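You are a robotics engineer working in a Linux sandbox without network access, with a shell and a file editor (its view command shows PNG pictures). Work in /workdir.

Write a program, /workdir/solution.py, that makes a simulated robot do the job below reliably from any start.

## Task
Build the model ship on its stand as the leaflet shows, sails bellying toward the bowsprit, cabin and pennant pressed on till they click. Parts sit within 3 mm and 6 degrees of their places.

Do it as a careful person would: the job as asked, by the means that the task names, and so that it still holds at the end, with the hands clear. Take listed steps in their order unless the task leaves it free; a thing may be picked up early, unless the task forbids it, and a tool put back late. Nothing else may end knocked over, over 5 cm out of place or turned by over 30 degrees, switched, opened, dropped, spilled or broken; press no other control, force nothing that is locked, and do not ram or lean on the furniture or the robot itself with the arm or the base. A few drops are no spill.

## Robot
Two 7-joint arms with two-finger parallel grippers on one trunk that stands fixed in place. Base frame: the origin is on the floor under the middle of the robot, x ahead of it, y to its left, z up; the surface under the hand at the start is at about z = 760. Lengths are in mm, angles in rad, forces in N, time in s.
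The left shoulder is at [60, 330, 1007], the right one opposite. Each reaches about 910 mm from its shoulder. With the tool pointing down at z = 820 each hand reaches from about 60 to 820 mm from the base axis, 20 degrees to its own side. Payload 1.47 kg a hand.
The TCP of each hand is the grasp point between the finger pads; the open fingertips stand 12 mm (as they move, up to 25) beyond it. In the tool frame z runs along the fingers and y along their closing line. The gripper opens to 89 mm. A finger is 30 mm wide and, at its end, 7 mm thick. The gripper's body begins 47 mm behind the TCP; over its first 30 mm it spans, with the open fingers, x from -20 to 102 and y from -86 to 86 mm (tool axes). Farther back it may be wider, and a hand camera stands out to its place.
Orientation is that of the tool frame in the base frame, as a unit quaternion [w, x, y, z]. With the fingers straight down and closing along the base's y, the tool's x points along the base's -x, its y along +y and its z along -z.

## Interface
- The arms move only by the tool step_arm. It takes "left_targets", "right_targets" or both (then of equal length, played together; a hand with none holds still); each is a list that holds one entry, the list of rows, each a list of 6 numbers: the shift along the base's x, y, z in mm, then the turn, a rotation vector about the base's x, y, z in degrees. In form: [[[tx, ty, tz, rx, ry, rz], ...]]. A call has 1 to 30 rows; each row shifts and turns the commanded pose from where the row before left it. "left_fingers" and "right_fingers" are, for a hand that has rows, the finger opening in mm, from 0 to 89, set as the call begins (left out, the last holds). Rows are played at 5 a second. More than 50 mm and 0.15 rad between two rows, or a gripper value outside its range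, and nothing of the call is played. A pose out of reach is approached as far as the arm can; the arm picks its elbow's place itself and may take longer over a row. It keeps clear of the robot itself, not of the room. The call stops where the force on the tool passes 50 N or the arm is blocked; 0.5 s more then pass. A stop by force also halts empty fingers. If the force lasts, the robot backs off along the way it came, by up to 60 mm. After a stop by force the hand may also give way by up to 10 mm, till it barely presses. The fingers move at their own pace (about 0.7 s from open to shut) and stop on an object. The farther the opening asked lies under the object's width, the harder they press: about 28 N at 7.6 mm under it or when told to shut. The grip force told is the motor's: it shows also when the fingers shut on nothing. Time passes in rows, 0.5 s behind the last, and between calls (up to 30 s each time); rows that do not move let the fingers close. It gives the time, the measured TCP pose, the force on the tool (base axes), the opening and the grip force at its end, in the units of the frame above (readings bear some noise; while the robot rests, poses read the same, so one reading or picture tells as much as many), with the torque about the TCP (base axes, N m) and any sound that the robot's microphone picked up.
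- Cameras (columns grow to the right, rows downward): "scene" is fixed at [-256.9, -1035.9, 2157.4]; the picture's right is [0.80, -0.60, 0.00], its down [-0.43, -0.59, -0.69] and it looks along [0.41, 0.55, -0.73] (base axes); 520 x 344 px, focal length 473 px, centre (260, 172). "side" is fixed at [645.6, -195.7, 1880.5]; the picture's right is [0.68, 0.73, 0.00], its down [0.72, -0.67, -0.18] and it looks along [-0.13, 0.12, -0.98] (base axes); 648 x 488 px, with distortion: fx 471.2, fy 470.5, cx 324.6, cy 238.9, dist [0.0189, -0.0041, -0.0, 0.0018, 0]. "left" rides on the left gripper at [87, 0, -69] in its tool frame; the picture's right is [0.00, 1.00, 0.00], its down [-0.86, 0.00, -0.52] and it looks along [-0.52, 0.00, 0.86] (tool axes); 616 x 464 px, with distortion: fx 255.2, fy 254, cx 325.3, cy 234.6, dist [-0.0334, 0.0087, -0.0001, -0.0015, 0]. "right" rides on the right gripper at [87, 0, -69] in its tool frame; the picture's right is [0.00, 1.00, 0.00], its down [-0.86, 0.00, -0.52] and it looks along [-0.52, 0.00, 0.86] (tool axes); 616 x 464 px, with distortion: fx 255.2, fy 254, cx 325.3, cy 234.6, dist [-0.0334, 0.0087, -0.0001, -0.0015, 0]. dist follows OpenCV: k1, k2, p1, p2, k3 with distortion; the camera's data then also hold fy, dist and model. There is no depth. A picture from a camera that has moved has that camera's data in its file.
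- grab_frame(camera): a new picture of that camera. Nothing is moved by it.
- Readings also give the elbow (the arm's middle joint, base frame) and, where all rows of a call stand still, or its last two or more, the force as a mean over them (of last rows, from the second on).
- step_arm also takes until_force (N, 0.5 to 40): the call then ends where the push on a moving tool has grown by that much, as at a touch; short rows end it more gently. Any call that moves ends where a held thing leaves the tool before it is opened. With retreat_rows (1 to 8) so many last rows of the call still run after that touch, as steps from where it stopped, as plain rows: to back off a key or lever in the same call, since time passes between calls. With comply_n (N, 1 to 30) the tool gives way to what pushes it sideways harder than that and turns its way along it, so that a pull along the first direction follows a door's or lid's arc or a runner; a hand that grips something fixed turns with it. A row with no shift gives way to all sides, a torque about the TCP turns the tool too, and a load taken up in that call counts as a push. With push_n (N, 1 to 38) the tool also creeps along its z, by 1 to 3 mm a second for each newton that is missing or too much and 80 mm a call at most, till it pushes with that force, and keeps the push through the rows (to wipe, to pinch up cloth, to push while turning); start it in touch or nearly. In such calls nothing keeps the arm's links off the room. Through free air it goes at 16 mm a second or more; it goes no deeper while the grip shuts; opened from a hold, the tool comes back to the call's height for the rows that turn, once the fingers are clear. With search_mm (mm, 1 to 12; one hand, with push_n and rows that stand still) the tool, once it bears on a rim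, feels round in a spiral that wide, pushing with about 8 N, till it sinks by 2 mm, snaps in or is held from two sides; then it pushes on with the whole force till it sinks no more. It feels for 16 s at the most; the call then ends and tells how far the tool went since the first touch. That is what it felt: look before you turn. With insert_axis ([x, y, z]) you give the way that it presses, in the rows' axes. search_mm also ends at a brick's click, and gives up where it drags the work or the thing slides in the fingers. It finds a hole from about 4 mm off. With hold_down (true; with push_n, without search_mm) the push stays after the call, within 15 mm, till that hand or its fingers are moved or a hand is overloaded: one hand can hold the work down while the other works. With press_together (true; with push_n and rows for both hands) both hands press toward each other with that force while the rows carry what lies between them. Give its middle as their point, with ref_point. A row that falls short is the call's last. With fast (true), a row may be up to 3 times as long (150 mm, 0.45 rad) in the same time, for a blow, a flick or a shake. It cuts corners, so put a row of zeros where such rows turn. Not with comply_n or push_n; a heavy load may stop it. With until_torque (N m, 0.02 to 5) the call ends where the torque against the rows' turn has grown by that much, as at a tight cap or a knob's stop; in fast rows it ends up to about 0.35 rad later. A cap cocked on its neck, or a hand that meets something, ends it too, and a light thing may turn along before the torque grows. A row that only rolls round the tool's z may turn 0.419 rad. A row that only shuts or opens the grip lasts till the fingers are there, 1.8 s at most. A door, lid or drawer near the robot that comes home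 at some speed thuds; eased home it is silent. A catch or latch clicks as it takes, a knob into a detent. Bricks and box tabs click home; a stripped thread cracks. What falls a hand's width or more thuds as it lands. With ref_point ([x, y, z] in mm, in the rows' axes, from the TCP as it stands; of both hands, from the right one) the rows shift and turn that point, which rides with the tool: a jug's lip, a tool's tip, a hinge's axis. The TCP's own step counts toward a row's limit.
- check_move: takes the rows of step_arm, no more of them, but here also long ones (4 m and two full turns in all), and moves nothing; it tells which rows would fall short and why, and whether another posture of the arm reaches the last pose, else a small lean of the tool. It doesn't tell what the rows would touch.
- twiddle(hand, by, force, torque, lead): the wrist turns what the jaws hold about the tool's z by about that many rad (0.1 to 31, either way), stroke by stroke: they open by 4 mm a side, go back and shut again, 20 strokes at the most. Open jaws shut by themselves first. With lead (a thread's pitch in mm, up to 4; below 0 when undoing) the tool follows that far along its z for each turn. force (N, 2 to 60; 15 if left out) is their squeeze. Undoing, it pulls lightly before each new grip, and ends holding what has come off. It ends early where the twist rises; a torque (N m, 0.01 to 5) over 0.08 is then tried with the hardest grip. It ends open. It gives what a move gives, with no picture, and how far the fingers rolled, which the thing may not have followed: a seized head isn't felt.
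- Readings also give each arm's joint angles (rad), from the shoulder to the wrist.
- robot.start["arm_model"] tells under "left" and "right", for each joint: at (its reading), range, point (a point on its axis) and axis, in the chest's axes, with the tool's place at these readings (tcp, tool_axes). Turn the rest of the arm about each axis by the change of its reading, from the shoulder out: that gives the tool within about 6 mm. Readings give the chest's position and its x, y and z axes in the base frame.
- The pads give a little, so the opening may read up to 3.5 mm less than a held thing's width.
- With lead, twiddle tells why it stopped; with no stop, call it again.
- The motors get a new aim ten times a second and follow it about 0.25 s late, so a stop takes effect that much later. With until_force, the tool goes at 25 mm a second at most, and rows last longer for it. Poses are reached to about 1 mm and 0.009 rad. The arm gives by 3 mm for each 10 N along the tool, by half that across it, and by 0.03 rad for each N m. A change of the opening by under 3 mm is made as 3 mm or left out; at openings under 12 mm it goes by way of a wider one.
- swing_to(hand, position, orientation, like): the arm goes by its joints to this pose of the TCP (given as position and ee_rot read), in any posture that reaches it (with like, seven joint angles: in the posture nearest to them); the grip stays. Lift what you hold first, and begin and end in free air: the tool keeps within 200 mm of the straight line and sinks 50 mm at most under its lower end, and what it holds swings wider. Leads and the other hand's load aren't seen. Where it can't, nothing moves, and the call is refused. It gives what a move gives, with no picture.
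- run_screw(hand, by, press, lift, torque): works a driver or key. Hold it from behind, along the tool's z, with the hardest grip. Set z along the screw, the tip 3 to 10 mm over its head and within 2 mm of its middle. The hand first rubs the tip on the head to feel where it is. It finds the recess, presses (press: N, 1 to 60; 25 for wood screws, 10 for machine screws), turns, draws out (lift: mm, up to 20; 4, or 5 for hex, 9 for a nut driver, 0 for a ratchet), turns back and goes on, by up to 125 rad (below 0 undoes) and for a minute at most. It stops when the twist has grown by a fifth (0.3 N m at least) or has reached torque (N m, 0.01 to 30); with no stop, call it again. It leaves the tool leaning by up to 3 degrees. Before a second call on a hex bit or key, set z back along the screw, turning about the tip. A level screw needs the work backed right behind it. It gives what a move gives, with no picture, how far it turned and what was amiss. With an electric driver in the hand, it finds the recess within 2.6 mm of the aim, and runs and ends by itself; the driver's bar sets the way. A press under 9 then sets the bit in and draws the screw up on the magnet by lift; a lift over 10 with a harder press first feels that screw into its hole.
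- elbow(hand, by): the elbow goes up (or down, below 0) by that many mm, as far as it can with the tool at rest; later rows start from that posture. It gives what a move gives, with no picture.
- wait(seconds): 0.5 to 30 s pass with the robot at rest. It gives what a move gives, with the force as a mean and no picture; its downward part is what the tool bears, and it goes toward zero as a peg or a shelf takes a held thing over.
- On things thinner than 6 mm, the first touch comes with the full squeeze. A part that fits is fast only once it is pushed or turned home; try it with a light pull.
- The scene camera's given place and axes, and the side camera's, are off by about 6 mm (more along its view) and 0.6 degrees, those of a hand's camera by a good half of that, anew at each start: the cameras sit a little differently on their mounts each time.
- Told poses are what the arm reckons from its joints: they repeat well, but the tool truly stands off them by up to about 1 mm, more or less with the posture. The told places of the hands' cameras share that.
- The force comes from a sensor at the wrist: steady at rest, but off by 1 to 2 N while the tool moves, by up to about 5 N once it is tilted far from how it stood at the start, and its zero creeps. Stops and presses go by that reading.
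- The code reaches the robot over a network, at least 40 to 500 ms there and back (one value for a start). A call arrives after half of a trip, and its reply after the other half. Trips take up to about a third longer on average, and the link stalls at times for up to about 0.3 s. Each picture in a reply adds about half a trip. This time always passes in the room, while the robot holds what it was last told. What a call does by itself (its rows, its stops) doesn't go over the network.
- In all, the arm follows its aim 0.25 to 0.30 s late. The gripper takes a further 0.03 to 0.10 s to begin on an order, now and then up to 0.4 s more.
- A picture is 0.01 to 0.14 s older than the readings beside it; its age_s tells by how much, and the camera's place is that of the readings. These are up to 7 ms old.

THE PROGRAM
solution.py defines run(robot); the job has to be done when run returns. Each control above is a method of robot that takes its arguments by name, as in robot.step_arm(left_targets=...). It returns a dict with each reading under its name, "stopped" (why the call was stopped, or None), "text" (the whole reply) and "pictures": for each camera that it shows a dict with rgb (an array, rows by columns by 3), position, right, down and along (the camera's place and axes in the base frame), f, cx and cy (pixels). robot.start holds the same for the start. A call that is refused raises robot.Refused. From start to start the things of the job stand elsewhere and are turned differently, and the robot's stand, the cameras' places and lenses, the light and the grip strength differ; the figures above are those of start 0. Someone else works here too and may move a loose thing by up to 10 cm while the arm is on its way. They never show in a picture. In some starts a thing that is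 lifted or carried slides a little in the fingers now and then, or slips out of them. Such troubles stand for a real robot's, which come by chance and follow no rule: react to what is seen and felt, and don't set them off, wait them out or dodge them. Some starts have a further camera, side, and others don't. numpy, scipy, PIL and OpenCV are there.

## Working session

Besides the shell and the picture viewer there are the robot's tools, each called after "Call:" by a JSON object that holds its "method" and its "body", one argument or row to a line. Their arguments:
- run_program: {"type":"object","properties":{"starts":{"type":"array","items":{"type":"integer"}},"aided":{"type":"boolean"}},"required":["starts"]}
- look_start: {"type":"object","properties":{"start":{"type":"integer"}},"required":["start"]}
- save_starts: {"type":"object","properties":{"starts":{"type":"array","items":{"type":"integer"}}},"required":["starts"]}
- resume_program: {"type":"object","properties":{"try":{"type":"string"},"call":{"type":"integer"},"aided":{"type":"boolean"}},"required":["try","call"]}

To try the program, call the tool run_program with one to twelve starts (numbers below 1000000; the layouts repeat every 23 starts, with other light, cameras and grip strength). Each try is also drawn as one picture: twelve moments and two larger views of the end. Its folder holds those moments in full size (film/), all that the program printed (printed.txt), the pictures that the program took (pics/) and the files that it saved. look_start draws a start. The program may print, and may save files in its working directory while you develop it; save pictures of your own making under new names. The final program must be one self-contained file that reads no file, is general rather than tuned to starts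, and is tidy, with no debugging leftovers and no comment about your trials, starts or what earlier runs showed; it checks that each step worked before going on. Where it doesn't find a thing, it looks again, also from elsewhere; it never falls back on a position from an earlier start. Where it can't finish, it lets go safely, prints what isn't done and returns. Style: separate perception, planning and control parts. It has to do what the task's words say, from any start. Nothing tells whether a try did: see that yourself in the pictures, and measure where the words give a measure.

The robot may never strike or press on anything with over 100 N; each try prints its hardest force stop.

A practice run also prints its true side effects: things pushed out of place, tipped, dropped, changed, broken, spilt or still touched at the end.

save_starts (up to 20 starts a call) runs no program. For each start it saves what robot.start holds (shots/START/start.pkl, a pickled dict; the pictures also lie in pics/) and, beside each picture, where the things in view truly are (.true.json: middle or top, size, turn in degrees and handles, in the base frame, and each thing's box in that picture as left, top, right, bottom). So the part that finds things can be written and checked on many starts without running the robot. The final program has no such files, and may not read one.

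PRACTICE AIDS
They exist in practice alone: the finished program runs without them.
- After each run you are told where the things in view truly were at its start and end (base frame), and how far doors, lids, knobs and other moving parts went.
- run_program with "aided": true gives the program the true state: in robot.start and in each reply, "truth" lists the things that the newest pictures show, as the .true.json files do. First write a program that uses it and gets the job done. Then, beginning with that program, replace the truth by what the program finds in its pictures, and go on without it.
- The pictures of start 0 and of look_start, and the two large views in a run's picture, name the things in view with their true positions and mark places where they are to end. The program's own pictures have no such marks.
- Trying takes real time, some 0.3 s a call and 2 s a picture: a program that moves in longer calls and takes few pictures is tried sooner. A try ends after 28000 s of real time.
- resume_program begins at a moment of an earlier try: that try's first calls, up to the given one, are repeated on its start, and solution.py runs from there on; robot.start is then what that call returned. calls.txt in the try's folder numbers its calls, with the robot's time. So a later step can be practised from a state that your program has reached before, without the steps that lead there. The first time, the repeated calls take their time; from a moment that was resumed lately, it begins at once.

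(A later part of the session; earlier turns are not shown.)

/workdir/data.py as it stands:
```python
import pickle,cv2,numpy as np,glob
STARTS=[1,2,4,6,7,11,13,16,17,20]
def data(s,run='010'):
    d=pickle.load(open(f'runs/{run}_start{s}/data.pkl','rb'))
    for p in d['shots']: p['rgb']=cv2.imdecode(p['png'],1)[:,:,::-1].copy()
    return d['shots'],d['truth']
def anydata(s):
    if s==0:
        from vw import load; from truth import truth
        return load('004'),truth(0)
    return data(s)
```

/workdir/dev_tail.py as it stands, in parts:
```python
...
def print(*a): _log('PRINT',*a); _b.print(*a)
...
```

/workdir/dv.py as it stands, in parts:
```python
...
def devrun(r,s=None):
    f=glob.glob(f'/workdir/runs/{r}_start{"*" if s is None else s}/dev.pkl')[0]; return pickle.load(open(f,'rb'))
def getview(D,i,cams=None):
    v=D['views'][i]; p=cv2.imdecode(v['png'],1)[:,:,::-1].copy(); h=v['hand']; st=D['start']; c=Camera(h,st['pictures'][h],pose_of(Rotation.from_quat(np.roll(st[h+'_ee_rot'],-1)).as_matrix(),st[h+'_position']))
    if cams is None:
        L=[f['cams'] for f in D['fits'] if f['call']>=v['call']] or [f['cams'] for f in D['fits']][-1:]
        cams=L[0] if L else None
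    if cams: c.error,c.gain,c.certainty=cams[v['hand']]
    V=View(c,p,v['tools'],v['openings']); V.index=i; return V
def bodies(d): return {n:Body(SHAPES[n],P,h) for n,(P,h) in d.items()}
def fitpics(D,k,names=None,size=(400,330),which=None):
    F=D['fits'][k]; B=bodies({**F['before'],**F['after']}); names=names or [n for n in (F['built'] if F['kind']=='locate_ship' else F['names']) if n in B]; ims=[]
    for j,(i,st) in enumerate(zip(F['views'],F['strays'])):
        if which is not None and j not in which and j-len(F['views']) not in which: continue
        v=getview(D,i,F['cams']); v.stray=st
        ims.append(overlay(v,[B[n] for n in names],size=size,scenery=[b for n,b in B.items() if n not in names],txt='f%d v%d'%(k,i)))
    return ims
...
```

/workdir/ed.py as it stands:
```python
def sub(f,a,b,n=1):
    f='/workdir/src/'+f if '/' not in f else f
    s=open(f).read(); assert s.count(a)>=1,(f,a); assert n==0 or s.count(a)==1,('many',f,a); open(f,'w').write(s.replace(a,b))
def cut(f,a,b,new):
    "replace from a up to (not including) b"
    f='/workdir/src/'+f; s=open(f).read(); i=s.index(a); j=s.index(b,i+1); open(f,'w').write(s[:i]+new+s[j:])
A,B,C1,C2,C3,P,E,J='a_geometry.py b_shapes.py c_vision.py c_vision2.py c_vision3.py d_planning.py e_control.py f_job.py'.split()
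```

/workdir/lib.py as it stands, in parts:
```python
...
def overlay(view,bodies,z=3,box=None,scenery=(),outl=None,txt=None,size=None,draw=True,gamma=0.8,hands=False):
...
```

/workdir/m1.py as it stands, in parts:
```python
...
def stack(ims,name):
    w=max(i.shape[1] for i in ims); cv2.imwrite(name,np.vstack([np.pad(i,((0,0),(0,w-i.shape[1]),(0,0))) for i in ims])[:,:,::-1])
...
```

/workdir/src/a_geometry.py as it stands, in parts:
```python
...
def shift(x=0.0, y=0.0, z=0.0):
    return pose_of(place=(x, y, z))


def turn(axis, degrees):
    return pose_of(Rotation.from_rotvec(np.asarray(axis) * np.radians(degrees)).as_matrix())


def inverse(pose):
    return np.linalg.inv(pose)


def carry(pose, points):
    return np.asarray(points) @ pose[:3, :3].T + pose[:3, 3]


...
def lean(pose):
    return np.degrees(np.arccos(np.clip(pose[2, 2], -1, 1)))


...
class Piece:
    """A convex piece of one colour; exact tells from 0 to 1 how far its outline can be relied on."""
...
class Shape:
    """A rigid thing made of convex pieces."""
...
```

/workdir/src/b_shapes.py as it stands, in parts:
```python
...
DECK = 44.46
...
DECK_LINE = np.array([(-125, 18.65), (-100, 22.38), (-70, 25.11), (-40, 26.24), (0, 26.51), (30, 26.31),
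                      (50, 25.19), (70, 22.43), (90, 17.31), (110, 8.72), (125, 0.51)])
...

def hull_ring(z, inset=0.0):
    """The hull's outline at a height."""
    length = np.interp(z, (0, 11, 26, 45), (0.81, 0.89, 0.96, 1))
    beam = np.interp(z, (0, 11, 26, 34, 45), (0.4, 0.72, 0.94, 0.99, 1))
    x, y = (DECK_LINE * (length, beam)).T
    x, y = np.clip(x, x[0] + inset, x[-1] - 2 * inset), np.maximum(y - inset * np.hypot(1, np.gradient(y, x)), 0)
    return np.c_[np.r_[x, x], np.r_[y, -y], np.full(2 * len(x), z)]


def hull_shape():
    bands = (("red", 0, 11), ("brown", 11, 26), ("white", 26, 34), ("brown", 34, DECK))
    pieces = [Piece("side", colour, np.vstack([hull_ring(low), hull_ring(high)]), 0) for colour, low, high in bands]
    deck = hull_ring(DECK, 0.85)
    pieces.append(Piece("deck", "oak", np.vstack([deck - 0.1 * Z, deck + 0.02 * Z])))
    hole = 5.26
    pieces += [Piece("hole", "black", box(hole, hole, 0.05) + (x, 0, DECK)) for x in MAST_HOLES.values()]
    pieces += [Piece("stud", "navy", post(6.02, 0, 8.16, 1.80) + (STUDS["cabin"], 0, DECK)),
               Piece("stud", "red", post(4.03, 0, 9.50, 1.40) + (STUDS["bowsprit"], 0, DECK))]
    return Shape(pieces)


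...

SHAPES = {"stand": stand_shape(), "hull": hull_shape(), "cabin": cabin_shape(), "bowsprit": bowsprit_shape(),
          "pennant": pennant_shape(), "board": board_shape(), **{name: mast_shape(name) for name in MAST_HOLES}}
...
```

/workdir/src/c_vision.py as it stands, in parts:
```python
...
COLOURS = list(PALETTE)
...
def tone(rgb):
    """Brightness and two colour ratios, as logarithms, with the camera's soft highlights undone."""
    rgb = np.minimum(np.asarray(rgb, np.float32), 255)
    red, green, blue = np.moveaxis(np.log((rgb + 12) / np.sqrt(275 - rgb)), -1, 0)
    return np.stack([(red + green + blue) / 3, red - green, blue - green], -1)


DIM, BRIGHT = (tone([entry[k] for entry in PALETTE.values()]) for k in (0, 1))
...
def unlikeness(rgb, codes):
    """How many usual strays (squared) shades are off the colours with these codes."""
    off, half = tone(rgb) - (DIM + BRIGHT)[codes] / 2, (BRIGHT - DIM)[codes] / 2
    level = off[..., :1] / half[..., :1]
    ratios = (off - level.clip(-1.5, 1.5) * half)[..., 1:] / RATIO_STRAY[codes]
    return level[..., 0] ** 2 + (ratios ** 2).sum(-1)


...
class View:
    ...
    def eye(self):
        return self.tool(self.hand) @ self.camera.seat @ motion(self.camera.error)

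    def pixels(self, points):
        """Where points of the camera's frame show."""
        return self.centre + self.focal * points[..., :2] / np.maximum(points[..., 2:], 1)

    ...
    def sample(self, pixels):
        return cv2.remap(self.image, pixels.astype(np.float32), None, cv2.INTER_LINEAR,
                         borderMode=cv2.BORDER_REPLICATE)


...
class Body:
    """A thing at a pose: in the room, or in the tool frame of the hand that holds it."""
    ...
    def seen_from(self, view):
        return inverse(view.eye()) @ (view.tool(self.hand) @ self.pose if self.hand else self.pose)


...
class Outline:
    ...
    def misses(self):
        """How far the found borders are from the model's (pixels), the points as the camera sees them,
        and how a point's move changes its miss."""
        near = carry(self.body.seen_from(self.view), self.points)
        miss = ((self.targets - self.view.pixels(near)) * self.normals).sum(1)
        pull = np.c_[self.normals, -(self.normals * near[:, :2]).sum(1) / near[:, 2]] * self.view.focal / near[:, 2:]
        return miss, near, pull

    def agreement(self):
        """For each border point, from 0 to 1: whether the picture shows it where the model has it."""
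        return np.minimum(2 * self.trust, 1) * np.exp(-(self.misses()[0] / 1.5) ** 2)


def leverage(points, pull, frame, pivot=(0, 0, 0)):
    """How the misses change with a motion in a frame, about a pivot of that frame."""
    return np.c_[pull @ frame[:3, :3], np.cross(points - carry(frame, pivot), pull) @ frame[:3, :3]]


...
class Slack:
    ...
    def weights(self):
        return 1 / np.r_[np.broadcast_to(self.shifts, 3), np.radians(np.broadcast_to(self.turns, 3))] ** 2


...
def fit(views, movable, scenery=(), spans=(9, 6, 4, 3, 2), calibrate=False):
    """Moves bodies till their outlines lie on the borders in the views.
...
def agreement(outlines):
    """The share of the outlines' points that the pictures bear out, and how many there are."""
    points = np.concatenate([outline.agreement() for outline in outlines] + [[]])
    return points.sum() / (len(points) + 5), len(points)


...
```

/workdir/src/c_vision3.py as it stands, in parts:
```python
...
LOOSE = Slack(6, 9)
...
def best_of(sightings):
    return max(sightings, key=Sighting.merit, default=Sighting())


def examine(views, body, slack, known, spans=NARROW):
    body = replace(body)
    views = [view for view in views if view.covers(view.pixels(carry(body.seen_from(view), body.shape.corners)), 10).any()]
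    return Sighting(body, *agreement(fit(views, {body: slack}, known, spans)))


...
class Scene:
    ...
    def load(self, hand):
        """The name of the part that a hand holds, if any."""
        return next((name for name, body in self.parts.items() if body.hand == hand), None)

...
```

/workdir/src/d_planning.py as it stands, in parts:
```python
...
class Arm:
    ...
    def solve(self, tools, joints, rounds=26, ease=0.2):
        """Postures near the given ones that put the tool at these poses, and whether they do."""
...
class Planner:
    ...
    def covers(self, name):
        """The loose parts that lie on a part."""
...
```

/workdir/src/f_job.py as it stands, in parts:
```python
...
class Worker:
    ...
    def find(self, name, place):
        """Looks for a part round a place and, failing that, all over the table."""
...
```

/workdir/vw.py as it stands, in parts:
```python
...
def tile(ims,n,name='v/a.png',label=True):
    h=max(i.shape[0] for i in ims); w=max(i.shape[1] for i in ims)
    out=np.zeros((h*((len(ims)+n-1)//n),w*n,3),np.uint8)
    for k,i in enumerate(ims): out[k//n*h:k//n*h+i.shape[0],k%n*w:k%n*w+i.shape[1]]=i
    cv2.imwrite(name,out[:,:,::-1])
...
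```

View /workdir/v/a.png

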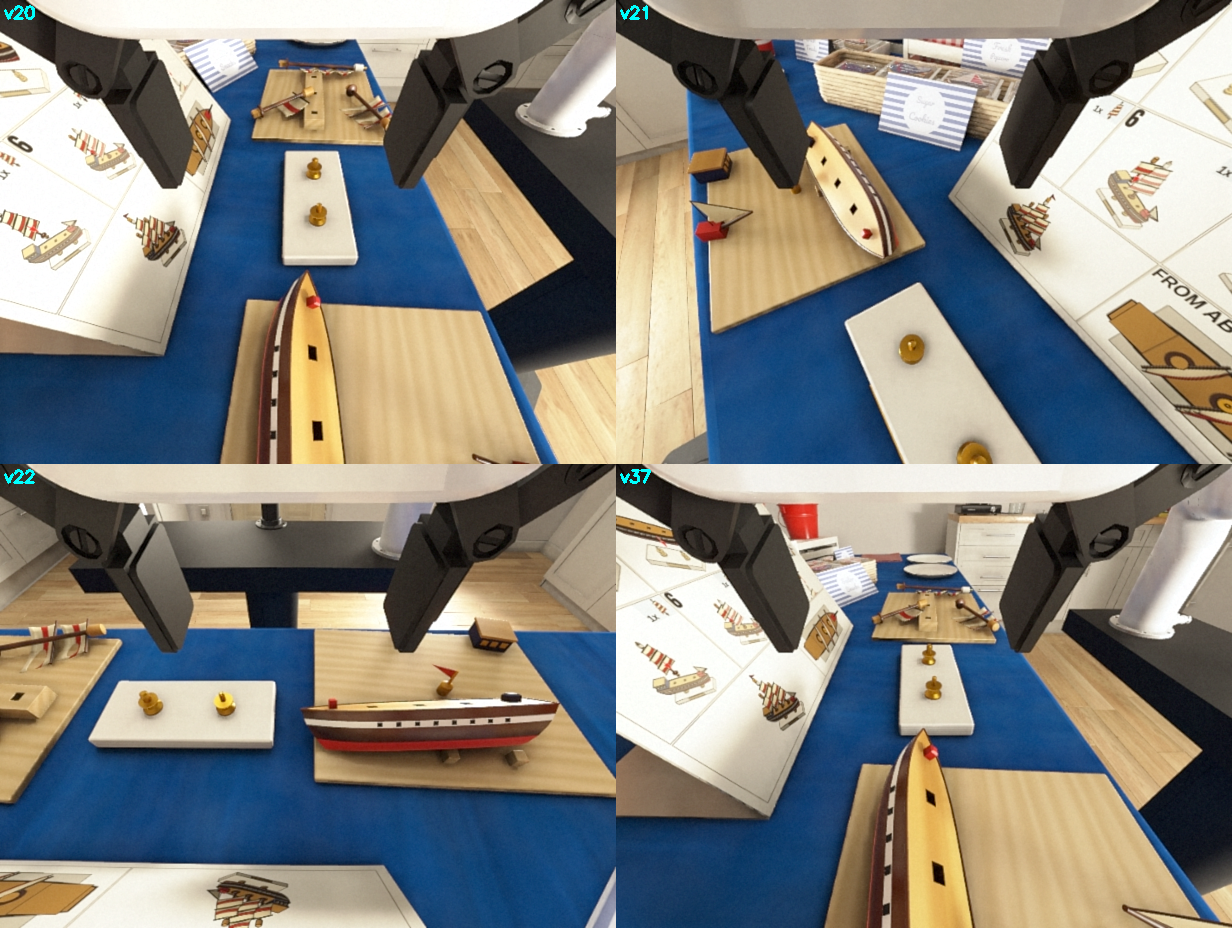

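```bash
cd /workdir && cat tune.py vw.py; cat > t22.py <<'EOF'
from dv import *
D=devrun('014',0)
print(len(D['views']))
F=D['fits'][17]; print(F['before'].keys())
# views that contain the hull
c=np.array([609,197,797.])
sel=[]
for i in range(20,120):
    v=getview(D,i); p=carry(inverse(v.eye()),c); px=v.pixels(p)
    if p[2]>0 and v.covers(px,60) and np.linalg.norm(p)<420: sel.append((i,v.eye()[:3,3].round().tolist(),round(np.linalg.norm(p))))
for s in sel: print(s)
EOF
python3 t22.py
```

```text
"tunes the literals with two decimals in src/b_shapes.py against labelled pictures"
from lib import *
from data import *
import re,sys,lib
from multiprocessing import Pool
SRC=open('src/b_shapes.py').read()
LIT=[m for m in re.finditer(r'(?<![\d.])\d+\.\d\d(?!\d)',SRC) if not any(k in SRC[SRC.rfind('\n',0,m.start()):SRC.find('\n',m.start())] for k in('np.interp','0.02 * Z','0.37 *')) and m.group()!='0.05']
def build(src):
    g=dict(vars(lib)); g['Shape']=lambda p:p; exec(src,g); d=dict(g['SHAPES']); d['grip']=g['gripper_shape'](89); return d
base=build(SRC); D=[]
for m in LIT:
    new=build(SRC[:m.start()]+repr(float(m.group())+0.01)+SRC[m.end():])
    D.append({n:[(a.points-b.points)/0.01 for a,b in zip(new[n],base[n])] for n in base})
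DD={n:[np.stack([d[n][i] for d in D],-1) for i in range(len(base[n]))] for n in base}
def scene(s):
    S,T=anydata(s); V,C=mkviews(S); L=pickle.load(open(f'v/label{s}.pkl','rb'))
    for h in HANDS: C[h].balance([v for v,x in zip(V,S) if v.hand==h and (s==0 or x['tag']=='survey')]); C[h].error=L['err'][h].copy()
    B={n:Body(SHAPES['board' if n in 'AB' else n],P) for n,P in L['poses'].items()}; mov={}
    for n,b in B.items():
        if n in 'AB': t=T['board'+n]; b.pose=shift(*t['centre'][:2],TABLE)@turn(Z,t['yaw']); mov[b]=Slack((.5,.5,.02),(.02,.02,.4))
        elif 'mast' in n or T[TN[n]]['tilt']>=2: mov[b]=Slack(3,5)
        else:
            z={'hull':769,'stand':760}.get(n, 769 if T[TN[n]]['foot_top_z'][0]>765 else 760)
            b.pose=tpose(T[TN[n]],n); b.pose[2,3]=z; mov[b]=Slack((.5,.5,.5 if n=='hull' else .05),(.05,.05,.4))
    return S,V,C,B,mov,L
def one(s):
    S,V,C,B,mov,L=scene(s)
    P0={b:b.pose.copy() for b in mov}
    O=fit(V,mov,calibrate=True,spans=(5,3,3,2.5))
    pickle.dump(dict(poses={n:b.pose for n,b in B.items()},err={h:C[h].error for h in HANDS}),open(f'v/label{s}.pkl','wb'))
    items=list(mov)+V+list(C.values()); sl={id(x):slice(6*i,6*i+6) for i,x in enumerate(items)}; n=6*len(items); m=len(LIT)
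    H=np.zeros((n+m,n+m)); g=np.zeros(n+m); name={id(b):('board' if k in 'AB' else k) for k,b in B.items()}
    for b in mov: H[sl[id(b)],sl[id(b)]]=np.diag(mov[b].weights())
    for v in V: H[sl[id(v)],sl[id(v)]]=np.diag(ARM_STRAY.weights())
    for c in C.values(): H[sl[id(c)],sl[id(c)]]=Camera('x').certainty
    x=np.zeros(n+m); Q={}
    for b in mov: x[sl[id(b)]]=step_between(P0[b]@shift(*b.shape.centre),b.pose@shift(*b.shape.centre))
    for v in V: x[sl[id(v)]]=v.stray
    for c in C.values(): x[sl[id(c)]]=c.error
    g=-H@x
    for o in O:
        if not len(o.points): continue
        v,b=o.view,o.body; miss,pts,pull=o.misses(); R=np.zeros((len(miss),n+m)); room=inverse(v.eye()); nm=name.get(id(b),'grip')
        if b in mov: R[:,sl[id(b)]]=leverage(pts,pull,room,carry(b.pose,b.shape.centre)); R[:,sl[id(v)]]=-leverage(pts,pull,room@v.tool(v.hand))
        R[:,sl[id(v.camera)]]=-leverage(pts,pull,np.eye(4)); pb=pull@b.seen_from(v)[:3,:3]
        for i in np.unique(o.pieces):
            k=np.flatnonzero(o.pieces==i); E=b.shape.edge_ends[b.shape.edge_piece==i]; a,d=E[:,0],E[:,1]-E[:,0]
            t=(((o.points[k,None]-a)*d).sum(2)/(d*d).sum(1)).clip(0,1); e=np.linalg.norm(a+t[...,None]*d-o.points[k,None],axis=2).argmin(1); t=t[np.arange(len(k)),e]
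            P=b.shape.pieces[i].points; ix=[np.linalg.norm(E[e,j,None]-P,axis=2).argmin(1) for j in(0,1)]
            R[k,n:]=np.einsum('kd,kdm->km',pb[k],DD[nm][i][ix[0]]*(1-t)[:,None,None]+DD[nm][i][ix[1]]*t[:,None,None])
        w=o.trust/(1+(miss/1.2)**2)**2/0.8**2; u=np.flatnonzero(abs(R).sum(0)>0); Ru=R[:,u]
        H[np.ix_(u,u)]+=Ru.T@(Ru*w[:,None]); g+=R.T@(miss*w)
        Q.setdefault(nm,[]).append(o.agreement())
    K=np.linalg.solve(H[:n,:n],H[:n,n:])
    return H[n:,n:]-H[n:,:n]@K,g[n:]-K.T@g[:n],{k:np.concatenate(x) for k,x in Q.items()}
if __name__=='__main__':
    R=Pool(2).map(one,[0]+STARTS); H=sum(r[0] for r in R)+np.eye(len(LIT))*8; g=sum(r[1] for r in R); d=(np.linalg.solve(H,g)*1.0).clip(-1.5,1.5)
    print({k[:5]:round(float(np.concatenate([r[2][k] for r in R if k in r[2]]).mean()),2) for k in R[1][2]},'step %.2f max %.2f'%(np.sqrt((d**2).mean()),abs(d).max()))
    out=SRC
    for m,x in list(zip(LIT,d))[::-1]:
        val=float(m.group())+x; out=out[:m.start()]+('%.2f'%max(val,0.01)).replace('0.05','0.06')+out[m.end():]
    open('src/b_shapes.py','w').write(out)
import pickle,cv2,numpy as np
def load(run,name='shots.pkl'): 
    import glob
    return pickle.load(open(glob.glob(f'runs/{run}*/{name}')[0],'rb'))
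def tile(ims,n,name='v/a.png',label=True):
    h=max(i.shape[0] for i in ims); w=max(i.shape[1] for i in ims)
    out=np.zeros((h*((len(ims)+n-1)//n),w*n,3),np.uint8)
    for k,i in enumerate(ims): out[k//n*h:k//n*h+i.shape[0],k%n*w:k%n*w+i.shape[1]]=i
    cv2.imwrite(name,out[:,:,::-1])
def crop(s,cx,cy,w,h,z,txt=None,flip=True,gamma=1.0):
    im=s['rgb'] if isinstance(s,dict) else s
    M=np.array([[z,0,-z*(cx-w/2)],[0,z,-z*(cy-h/2)]],float)
    o=cv2.warpAffine(im,M,(int(w*z),int(h*z)),flags=cv2.INTER_CUBIC)
    if gamma!=1: o=(255*(o/255.)**gamma).astype(np.uint8)
    if flip: o=o[::-1,::-1].copy()
    if txt is not None: cv2.putText(o,str(txt),(5,22),0,0.7,(0,255,0),2)
    return o
def proj(p,P):
    d=np.atleast_2d(P)-p['position']; z=d@p['along']; x=d@p['right']/z; y=d@p['down']/z
    if 'dist' in p:
        k1,k2,p1,p2,k3=p['dist']; r2=x*x+y*y; f=1+r2*(k1+r2*(k2+r2*k3))
        x,y=x*f+2*p1*x*y+p2*(r2+2*x*x),y*f+p1*(r2+2*y*y)+2*p2*x*y
    return np.c_[p['cx']+p['f']*x,p['cy']+p.get('fy',p['f'])*y]
def ortho(p,x0,x1,y0,y1,z,res=1.0):
    xs=np.arange(x1,x0,-res); ys=np.arange(y1,y0,-res)
    Y,X=np.meshgrid(ys,xs); uv=proj(p,np.c_[X.ravel(),Y.ravel(),np.full(X.size,z)]).astype(np.float32)
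    return cv2.remap(p['rgb'],uv[:,0].reshape(X.shape),uv[:,1].reshape(X.shape),cv2.INTER_CUBIC)
def plane(p,o,u,v,ur,vr,res,grid=None,gamma=1.0):
    """rectify picture onto the plane o+a*u+b*v; a to the right, b upward"""
    a=np.arange(ur[0],ur[1],res); b=np.arange(vr[1],vr[0],-res); A,B=np.meshgrid(a,b)
    uv=proj(p,np.array(o)+A.reshape(-1,1)*np.array(u)+B.reshape(-1,1)*np.array(v)).astype(np.float32)
    im=cv2.remap(p['rgb'],uv[:,0].reshape(A.shape),uv[:,1].reshape(A.shape),cv2.INTER_CUBIC)
    if gamma!=1: im=(255*(im/255.)**gamma).astype(np.uint8)
    if grid:
        ov=im.copy()
        for g in np.arange(np.ceil(ur[0]/grid)*grid,ur[1],grid):
            x=int(round((g-ur[0])/res)); cv2.line(ov,(x,0),(x,im.shape[0]),(0,255,0),1)
        for g in np.arange(np.ceil(vr[0]/grid)*grid,vr[1],grid):
            y=int(round((vr[1]-g)/res)); cv2.line(ov,(0,y),(im.shape[1],y),(0,255,0),1)
        im=cv2.addWeighted(im,0.7,ov,0.3,0)
        for g in np.arange(np.ceil(ur[0]/grid)*grid,ur[1],grid): cv2.putText(im,'%g'%g,(int((g-ur[0])/res)+1,12),0,0.38,(255,0,255),1)
        for g in np.arange(np.ceil(vr[0]/grid)*grid,vr[1],grid): cv2.putText(im,'%g'%g,(0,int((vr[1]-g)/res)-1),0,0.38,(255,0,255),1)
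    return im
428
dict_keys(['stand', 'tall mast', 'middle mast', 'short mast', 'cabin', 'bowsprit', 'pennant'])
(21, [551.0, -58.0, 1023.0], 345)
(22, [748.0, 59.0, 1023.0], 299)
(30, [654.0, 2.0, 1059.0], 330)
(31, [706.0, 273.0, 1029.0], 263)
(32, [581.0, 52.0, 1029.0], 275)
(34, [651.0, 529.0, 1029.0], 407)
(38, [683.0, 60.0, 1049.0], 297)
(39, [453.0, -38.0, 981.0], 336)
(46, [369.0, -1.0, 982.0], 362)
(47, [580.0, -75.0, 1059.0], 379)
(48, [581.0, 51.0, 1029.0], 276)
(49, [706.0, 274.0, 1029.0], 263)
(50, [705.0, 475.0, 1029.0], 375)
(54, [676.0, 26.0, 1050.0], 312)
(56, [453.0, -38.0, 981.0], 337)
(63, [368.0, -2.0, 982.0], 363)
(64, [580.0, -76.0, 1058.0], 379)
(65, [581.0, 50.0, 1029.0], 276)
(66, [706.0, 274.0, 1029.0], 263)
(67, [651.0, 528.0, 1029.0], 407)
(71, [708.0, 223.0, 981.0], 210)
(72, [675.0, 25.0, 1050.0], 312)
(73, [453.0, -38.0, 981.0], 337)
(80, [369.0, -1.0, 982.0], 362)
(81, [581.0, -75.0, 1059.0], 379)
(82, [580.0, 50.0, 1029.0], 276)
(83, [706.0, 275.0, 1029.0], 263)
(84, [651.0, 529.0, 1030.0], 407)
(88, [709.0, 222.0, 981.0], 211)
(89, [675.0, 25.0, 1049.0], 312)
(90, [453.0, -38.0, 981.0], 336)
(97, [368.0, -1.0, 982.0], 362)
(98, [580.0, -75.0, 1058.0], 378)
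(99, [580.0, 52.0, 1028.0], 275)
(100, [705.0, 275.0, 1030.0], 264)
(101, [651.0, 529.0, 1029.0], 407)
(105, [708.0, 223.0, 982.0], 211)
(106, [675.0, 26.0, 1050.0], 312)
(107, [453.0, -37.0, 981.0], 336)
(114, [368.0, -1.0, 982.0], 363)
(115, [580.0, -75.0, 1058.0], 378)
(116, [580.0, 51.0, 1029.0], 275)
(117, [706.0, 275.0, 1029.0], 263)
(118, [651.0, 528.0, 1029.0], 406)
```

```bash
cd /workdir && export OMP_NUM_THREADS=1 OPENBLAS_NUM_THREADS=1; cat > t23.py <<'EOF'
from dv import *
D=devrun('014',0); F=D['fits'][17]; known=list(bodies(F['before']).values())
V=[getview(D,i,F['cams']) for i in (20,21,22,31,32,34,38,39,46,71)]
sh=SHAPES['hull']; res=[]
for roll in (-40,-30,-20):
  for dx in (-8,0,8):
    P=shift(609+dx,197,797)@turn(Z,-90)@turn(X,-roll)@shift(*-sh.centre)
    s=examine(V,Body(sh,P),LOOSE,known,(12,9,6,4,3,2)); res.append(s); print(roll,dx,round(s.share,2),s.count,carry(s.body.pose,sh.centre),lean(s.body.pose))
b=best_of(res).body; pickle.dump(b.pose,open('v/hulltilt.pkl','wb'))
for p in sh.pieces: p.exact=1
b=Body(Shape(sh.pieces),b.pose)
tile([overlay(v,[b],size=(620,400),scenery=known) for v in [V[i] for i in (1,2,3,7,8,9)]],2)
EOF
python3 t23.py
```

```text
-40 -8 0.34 1592 [607.63 195.66 798.02] 48.398973612720376
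-40 0 0.34 1600 [607.97 195.79 797.1 ] 46.55869324823409
-40 8 0.24 1623 [610.59 195.45 791.83] 38.92677188806329
-30 -8 0.34 1592 [607.68 195.66 797.97] 48.26155943420039
-30 0 0.24 1631 [609.04 196.36 792.04] 33.8301615069277
-30 8 0.22 1633 [612.   195.42 791.11] 35.45525801614783
-20 -8 0.24 1644 [607.82 196.4  792.21] 31.083154156771293
-20 0 0.24 1640 [609.07 196.19 791.9 ] 33.181679481831374
-20 8 0.1 1667 [616.5  197.86 794.88] 17.650877144736743
```

View /workdir/v/a.png

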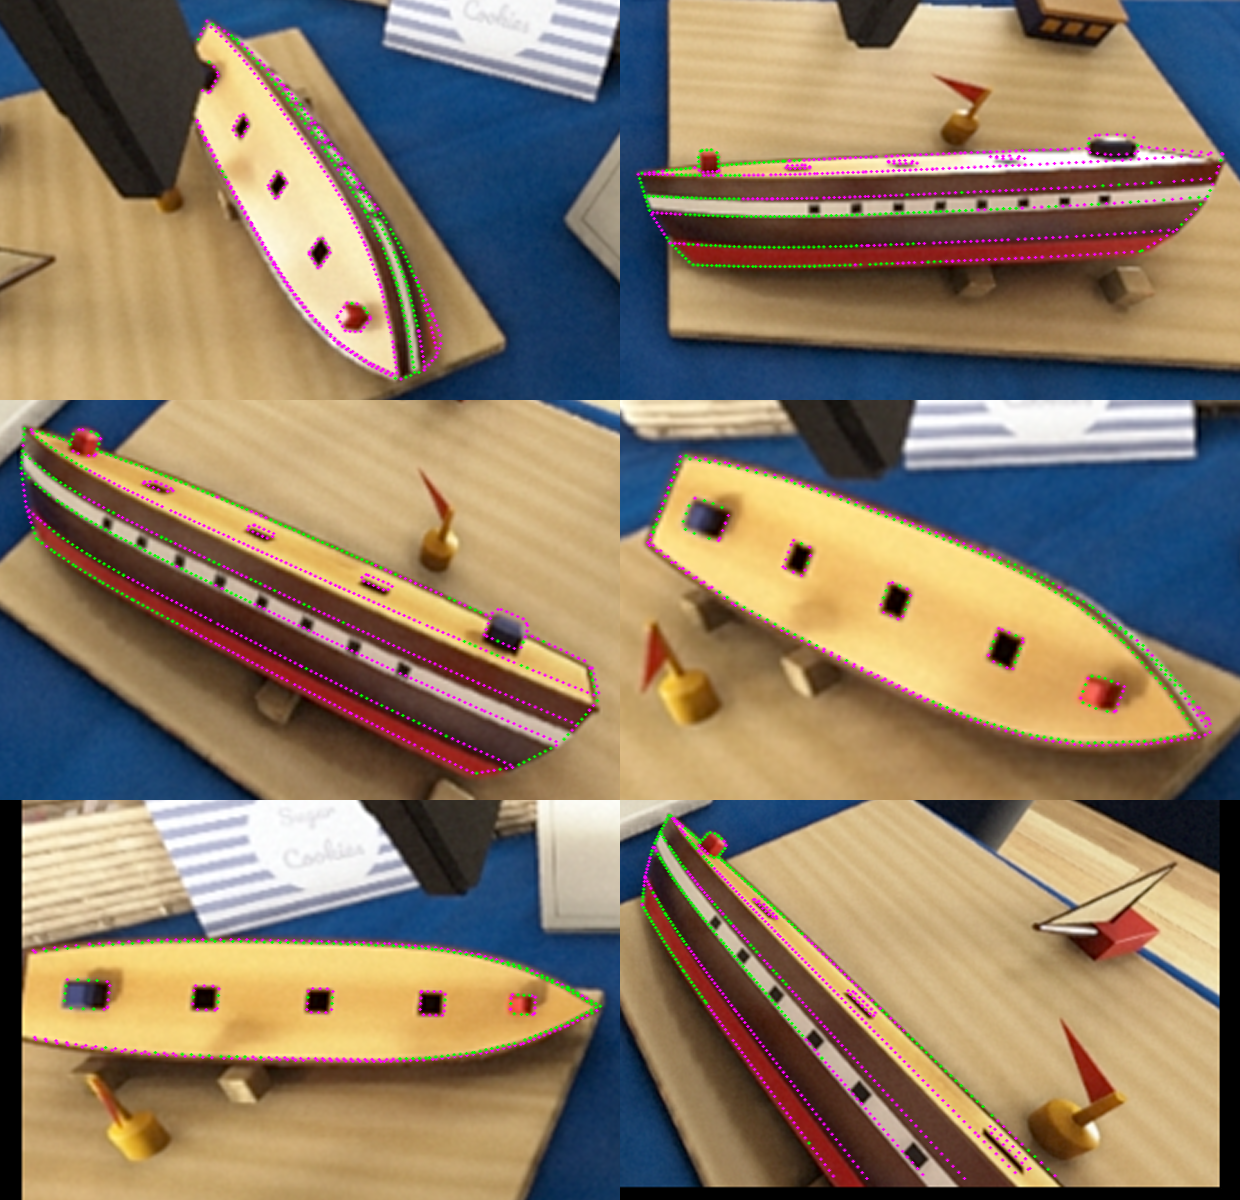

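```bash
cd /workdir && export OMP_NUM_THREADS=1 OPENBLAS_NUM_THREADS=1; cat > t24.py <<'EOF'
from dv import *
D=devrun('014',0); F=D['fits'][17]
V=[getview(D,i,F['cams']) for i in (20,21,22,31,32,34,38,39,46,71)]
b=Body(SHAPES['hull'],pickle.load(open('v/hulltilt.pkl','rb')))
pts={'deck':[(x,0,DECK) for x in(-70,-25,25,70)],'brown':[(x,26,39) for x in(-40,30)]+[(x,22,18) for x in(-40,30)],'white':[(x,24,30) for x in(-100,50)],'red':[(x,15,5) for x in(-40,30)]}
for v in V:
    print('view',v.index,v.camera.gain)
    for k,p in pts.items():
        px=v.pixels(carry(b.seen_from(v),np.array(p,float))); ok=v.covers(px,3)
        rgb=v.sample(px[None])[0]*v.camera.gain; code=COLOURS.index({'deck':'oak'}.get(k,k))
        print('  ',k,[(tuple(c.astype(int).tolist()),int(unlikeness(c,code))) for c in rgb[ok]][:4], tone(rgb[ok])[:1] if k=='deck' else '')
print(DIM[3],BRIGHT[3])
EOF
python3 t24.py | cut -c1-170
```

```text
view 20 [0.92 1.   1.15]
   deck [((223, 180, 90), 3), ((209, 159, 77), 2)] [[ 2.83  0.51 -0.96]]
   brown [((67, 39, 29), 0), ((46, 20, 15), 2)] 
   white [((135, 127, 125), 2)] 
   red [((59, 27, 24), 26)] 
view 21 [0.92 1.   1.15]
   deck [((221, 202, 139), 23), ((221, 201, 149), 29), ((225, 223, 192), 85), ((224, 216, 185), 68)] [[ 3.09  0.24 -0.66]]
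   brown [((97, 65, 39), 3), ((91, 70, 65), 4), ((168, 156, 154), 17), ((105, 92, 88), 8)] 
   white [((191, 175, 149), 15), ((91, 78, 77), 9)] 
   red [((166, 156, 166), 85), ((58, 40, 39), 47)] 
view 22 [0.92 1.   1.15]
   deck [((230, 249, 286), 305), ((231, 238, 226), 151), ((230, 224, 176), 57), ((215, 179, 115), 7)] [[ 3.88 -0.35  0.14]]
   brown [((66, 33, 20), 1), ((58, 29, 23), 1), ((64, 44, 44), 5), ((55, 33, 27), 1)] 
   white [((192, 184, 187), 2), ((54, 48, 40), 16)] 
   red [((118, 17, 15), 3), ((108, 15, 10), 2)] 
view 31 [0.92 1.   1.15]
   deck [((213, 186, 103), 10), ((203, 163, 81), 2), ((206, 170, 85), 3), ((200, 156, 80), 1)] [[ 2.86  0.31 -0.87]]
   brown [((66, 34, 26), 1), ((73, 49, 40), 0), ((48, 23, 17), 1), ((51, 30, 22), 0)] 
   white [((181, 174, 176), 1), ((168, 166, 165), 0)] 
   red [((121, 19, 17), 3), ((117, 22, 21), 3)] 
view 32 [0.92 1.   1.15]
   deck [((235, 251, 253), 274), ((235, 249, 253), 269), ((234, 234, 208), 100), ((217, 182, 122), 10)] [[ 3.9  -0.31  0.07]]
   brown [((83, 56, 52), 2), ((69, 44, 42), 2), ((72, 52, 48), 3), ((50, 30, 26), 2)] 
   white [((170, 155, 138), 8), ((89, 76, 72), 9)] 
   red [((70, 46, 41), 42), ((51, 29, 24), 35)] 
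view 34 [0.92 1.   1.15]
   deck [((229, 191, 99), 4), ((225, 183, 90), 4), ((225, 182, 94), 3), ((219, 173, 92), 2)] [[ 2.93  0.48 -0.97]]
   brown [((90, 60, 45), 0), ((46, 44, 43), 17), ((71, 47, 41), 1), ((31, 28, 27), 18)] 
   white [((203, 195, 199), 3), ((31, 29, 28), 18)] 
   red [((105, 42, 45), 21), ((37, 34, 31), 62)] 
view 38 [0.92 1.   1.15]
   deck [((223, 240, 267), 309), ((221, 224, 211), 128), ((211, 198, 147), 44), ((194, 155, 89), 3)] [[ 3.78 -0.27  0.34]]
   brown [((73, 33, 22), 3), ((62, 18, 8), 16), ((52, 31, 32), 5), ((44, 21, 16), 2)] 
   white [((178, 170, 168), 1), ((50, 43, 34), 19)] 
   red [((111, 29, 28), 7), ((106, 25, 21), 4)] 
view 39 [0.92 1.   1.15]
   deck [((222, 182, 100), 2), ((217, 172, 95), 2), ((220, 180, 101), 2), ((197, 151, 83), 1)] [[ 2.88  0.47 -0.87]]
   brown [((140, 111, 78), 6), ((124, 100, 73), 5), ((235, 220, 140), 47), ((213, 186, 122), 25)] 
   white [((110, 90, 77), 15), ((95, 72, 59), 24)] 
   red [((232, 215, 131), 137), ((227, 204, 119), 129)] 
view 46 [0.92 1.   1.15]
   deck [((214, 171, 85), 2), ((212, 165, 81), 2), ((214, 171, 88), 2), ((196, 148, 76), 1)] [[ 2.74  0.48 -0.93]]
   brown [((161, 137, 89), 14), ((147, 118, 74), 11), ((228, 211, 123), 48), ((226, 208, 122), 45)] 
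   white [((200, 175, 115), 64), ((220, 193, 122), 90)] 
   red [((224, 198, 110), 129), ((221, 193, 107), 123)] 
view 71 [0.92 1.   1.15]
   deck [((196, 161, 87), 4), ((209, 184, 101), 12), ((197, 156, 85), 1)] [[ 2.65  0.37 -0.8 ]]
   brown [((62, 36, 29), 0), ((72, 49, 38), 0), ((51, 29, 19), 0)] 
   white [((169, 167, 166), 0)] 
   red [((113, 19, 17), 3)] 
[ 1.79  0.48 -0.78] [ 2.6   0.47 -0.84]
```

```bash
cd /workdir && export OMP_NUM_THREADS=1 OPENBLAS_NUM_THREADS=1; python3 - <<'EOF'
from ed import *
cut(B,'def hull_ring(z','    deck = hull_ring(DECK','''def hull_ring(z, stern, bow, beam, inset=0.0):
    """The hull's outline at a height: the deck's, drawn in to these ends and this half beam."""
    x, y = DECK_LINE.T
    x, y = np.interp(x, x[[0, -1]], (stern, bow)), y * beam / y.max()
    x, y = np.clip(x, x[0] + inset, x[-1] - 2 * inset), np.maximum(y - inset * np.hypot(1, np.gradient(y, x)), 0)
    return np.c_[np.r_[x, x], np.r_[y, -y], np.full(2 * len(x), z)]


def hull_shape():
    rings = [(0, -101.01, 101.01, 10.61), (11.01, -111.01, 111.01, 19.11), (26.01, -120.01, 120.01, 24.91),
             (34.01, -122.01, 122.01, 26.21), (DECK, -125, 125, DECK_LINE[:, 1].max())]
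    pieces = [Piece("side", colour, np.vstack([hull_ring(*low), hull_ring(*high)]), 0.5)
              for colour, low, high in zip(("red", "brown", "white", "brown"), rings, rings[1:])]
''')
sub(B,"deck = hull_ring(DECK, 0.85)","deck = hull_ring(*rings[-1], 0.85)")
EOF
cat > tune2.py <<'EOF'
"tunes literals on lines that contain a key, against dev-run views"
from dv import *
import re,sys,lib
KEYS=('rings = [','(DECK, -125')
SRC=open('src/b_shapes.py').read()
LIT=[m for m in re.finditer(r'(?<![\d.])\d+\.\d\d(?!\d)',SRC) if any(k in SRC[SRC.rfind('\n',0,m.start()):SRC.find('\n',m.start())] for k in KEYS)]
def build(src):
    g=dict(vars(lib)); g['Shape']=lambda p:p; exec(src[:src.index('SHAPES = ')],g); return g['hull_shape']()
base=build(SRC); Ds=[[(a.points-b.points)/0.01 for a,b in zip(build(SRC[:m.start()]+repr(float(m.group())+0.01)+SRC[m.end():]),base)] for m in LIT]
DD=[np.stack([d[i] for d in Ds],-1) for i in range(len(base))]
def sets():
    D=devrun('014',0); F=D['fits'][17]
    yield [getview(D,i,F['cams']) for i in (20,21,22,31,32,34,38,39,46,71)],Body(SHAPES['hull'],pickle.load(open('v/hulltilt.pkl','rb'))),list(bodies(F['before']).values())
    for s in (1,2,3):
        D=devrun('014',s); n=0
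        for F in D['fits']:
            if F['kind']=='locate_ship' and 'hull' in F['built'] and n<14:
                n+=1
                if n%2: continue
                B=bodies(F['after']); yield [getview(D,i,F['cams']) for i in F['views']],B['hull'],[b for k,b in B.items() if k!='hull']
m=len(LIT); HH=np.eye(m)*2; gg=np.zeros(m); Q=[]
for k,(V,b,known) in enumerate(sets()):
    O=fit(V,{b:LOOSE},known,spans=(5,4,3,3))
    if k==0: pickle.dump(b.pose,open('v/hulltilt.pkl','wb'))
    H=np.zeros((6+m,6+m)); g=np.zeros(6+m); H[:6,:6]=np.diag(LOOSE.weights()); Q.append(round(agreement(O)[0],2))
    for o in O:
        if not len(o.points): continue
        v=o.view; miss,pts,pull=o.misses(); R=np.zeros((len(miss),6+m)); R[:,:6]=leverage(pts,pull,inverse(v.eye()),carry(b.pose,b.shape.centre)); pb=pull@b.seen_from(v)[:3,:3]
        for i in np.unique(o.pieces):
            k=np.flatnonzero(o.pieces==i); E=b.shape.edge_ends[b.shape.edge_piece==i]; a,d=E[:,0],E[:,1]-E[:,0]
            t=(((o.points[k,None]-a)*d).sum(2)/(d*d).sum(1)).clip(0,1); e=np.linalg.norm(a+t[...,None]*d-o.points[k,None],axis=2).argmin(1); t=t[np.arange(len(k)),e]
            P=b.shape.pieces[i].points; ix=[np.linalg.norm(E[e,j,None]-P,axis=2).argmin(1) for j in(0,1)]
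            R[k,6:]=np.einsum('kd,kdm->km',pb[k],DD[i][ix[0]]*(1-t)[:,None,None]+DD[i][ix[1]]*t[:,None,None])
        w=o.trust/(1+(miss/1.5)**2)**2/0.8**2; H+=R.T@(R*w[:,None]); g+=R.T@(miss*w)
    K=np.linalg.solve(H[:6,:6],H[:6,6:]); HH+=H[6:,6:]-H[6:,:6]@K; gg+=g[6:]-K.T@g[:6]
d=(np.linalg.solve(HH,gg)*1.3).clip(-2,2); print(np.array(Q),d)
out=SRC
for mm,x in list(zip(LIT,d))[::-1]: out=out[:mm.start()]+'%.2f'%(float(mm.group())+x)+out[mm.end():]
open('src/b_shapes.py','w').write(out)
EOF
for i in 1 2 3 4 5; do python3 tune2.py; done; grep -A1 "rings = " src/b_shapes.py
```

```text
[0.49 0.66 0.66 0.61 0.61 0.62 0.62 0.61 0.68 0.62 0.64 0.69 0.6  0.57 0.62 0.73 0.53 0.61] [-0.26 -0.82  1.19  0.48 -0.95 -1.13  2.    1.75  1.19 -0.69  2.   -0.01  0.33  0.01  0.69]
[0.55 0.68 0.74 0.63 0.62 0.63 0.63 0.62 0.71 0.68 0.68 0.73 0.66 0.59 0.66 0.74 0.6  0.6 ] [ 0.04 -0.2   0.07  0.38 -0.46 -0.49  0.94  0.19  0.35  0.09  0.59  0.27  0.12  0.62  0.25]
[0.55 0.69 0.76 0.63 0.62 0.63 0.62 0.63 0.71 0.69 0.7  0.72 0.65 0.59 0.68 0.75 0.61 0.62] [-0.02  0.   -0.07  0.15 -0.11 -0.04  0.26  0.21  0.39  0.28  0.27  0.11  0.05  0.18  0.17]
[0.55 0.69 0.77 0.63 0.62 0.63 0.63 0.63 0.73 0.7  0.71 0.71 0.66 0.59 0.69 0.76 0.62 0.61] [-0.02  0.01 -0.02  0.06 -0.01  0.02  0.14  0.05  0.04  0.17  0.12  0.05  0.02  0.11  0.1 ]
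[0.55 0.69 0.77 0.64 0.62 0.64 0.64 0.63 0.72 0.7  0.71 0.72 0.65 0.59 0.68 0.76 0.63 0.61] [-0.01 -0.04 -0.05  0.06 -0.01  0.12  0.06  0.05  0.03  0.08  0.05  0.05  0.01  0.08  0.05]
    rings = [(0, -100.74, 99.96, 11.73), (12.14, -109.47, 109.49, 22.51), (28.26, -122.01, 119.94, 27.94),
             (34.48, -122.54, 123.01, 27.47), (DECK, -125, 125, DECK_LINE[:, 1].max())]
```

```bash
cd /workdir && export OMP_NUM_THREADS=1 OPENBLAS_NUM_THREADS=1; python3 - <<'EOF'
from ed import *
sub(B,"(DECK, -125, 125, DECK_LINE[:, 1].max())]","(DECK, -125.01, 125.01, 27.21)]")
sub(B,"deck = hull_ring(*rings[-1], 0.85)","deck = hull_ring(DECK, -125, 125, 26.51, 0.85)")
EOF
for i in 1 2 3; do python3 tune2.py; done; grep -A1 "rings = " src/b_shapes.py
cat > t23.py <<'EOF'
from dv import *
D=devrun('014',0); F=D['fits'][17]; known=list(bodies(F['before']).values())
V=[getview(D,i,F['cams']) for i in (21,22,31,71)]
b=Body(SHAPES['hull'],pickle.load(open('v/hulltilt.pkl','rb')))
fit(V,{b:LOOSE},known,spans=(3,2))
ims=[overlay(v,[b],size=(620,400),scenery=known) for v in V]
D=devrun('014',2)
L=[k for k,F in enumerate(D['fits']) if F['kind']=='locate_ship' and 'hull' in F['built']]
ims+=fitpics(D,L[3],['hull'],size=(620,400),which=[0])+fitpics(D,L[11],['hull'],size=(620,400),which=[0])
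tile(ims,2)
EOF
python3 t23.py
```

```text
[0.54 0.73 0.81 0.7  0.69 0.7  0.7  0.69 0.75 0.77 0.77 0.79 0.67 0.61 0.72 0.77 0.8  0.6 ] [ 0.02 -0.    0.01  0.07  0.05  0.1   0.08  0.11 -0.1   0.07  0.01  0.11 -0.15 -0.12  0.03 -0.09  0.81  0.35  0.36  0.33]
[0.53 0.74 0.84 0.8  0.77 0.78 0.79 0.77 0.77 0.81 0.81 0.79 0.71 0.62 0.76 0.78 0.85 0.61] [-0.02 -0.01  0.06  0.02  0.1   0.03  0.05 -0.02 -0.09 -0.14  0.01  0.03  0.09]
[0.53 0.74 0.84 0.8  0.79 0.8  0.8  0.78 0.76 0.81 0.81 0.79 0.71 0.63 0.76 0.79 0.87 0.6 ] [ 0.    0.03  0.08 -0.    0.03 -0.    0.02  0.02 -0.01  0.    0.05 -0.07 -0.01]
    rings = [(0, -100.74, 99.98, 11.88), (12.23, -109.65, 109.62, 22.66), (28.37, -121.81, 119.87, 28.01),
             (34.59, -122.39, 122.89, 27.50), (DECK, -124.92, 125.82, 27.56)]Traceback (most recent call last):
  File "/workdir/t23.py", line 9, in <module>
    ims+=fitpics(D,L[3],['hull'],size=(620,400),which=[0])+fitpics(D,L[11],['hull'],size=(620,400),which=[0])
                                                                     ~^^^^
IndexError: list index out of range
```

View /workdir/v/a.png

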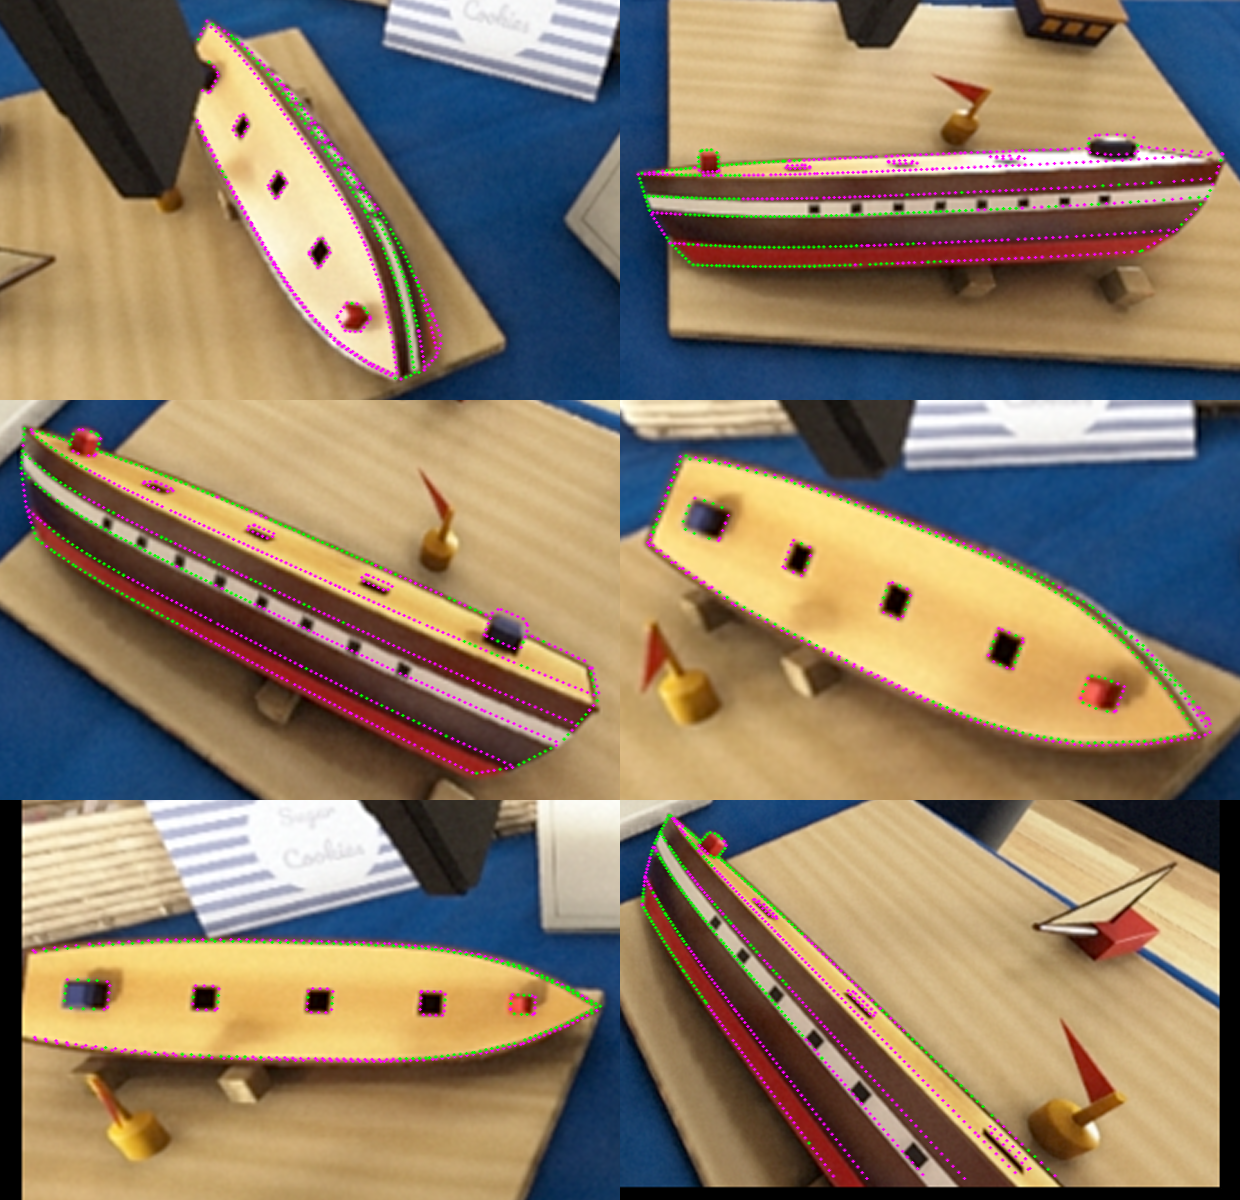

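```bash
cd /workdir && export OMP_NUM_THREADS=1 OPENBLAS_NUM_THREADS=1; sed -i 's/L\[11\]/L[-1]/' t23.py; python3 t23.py
```

```text
(no output)
```

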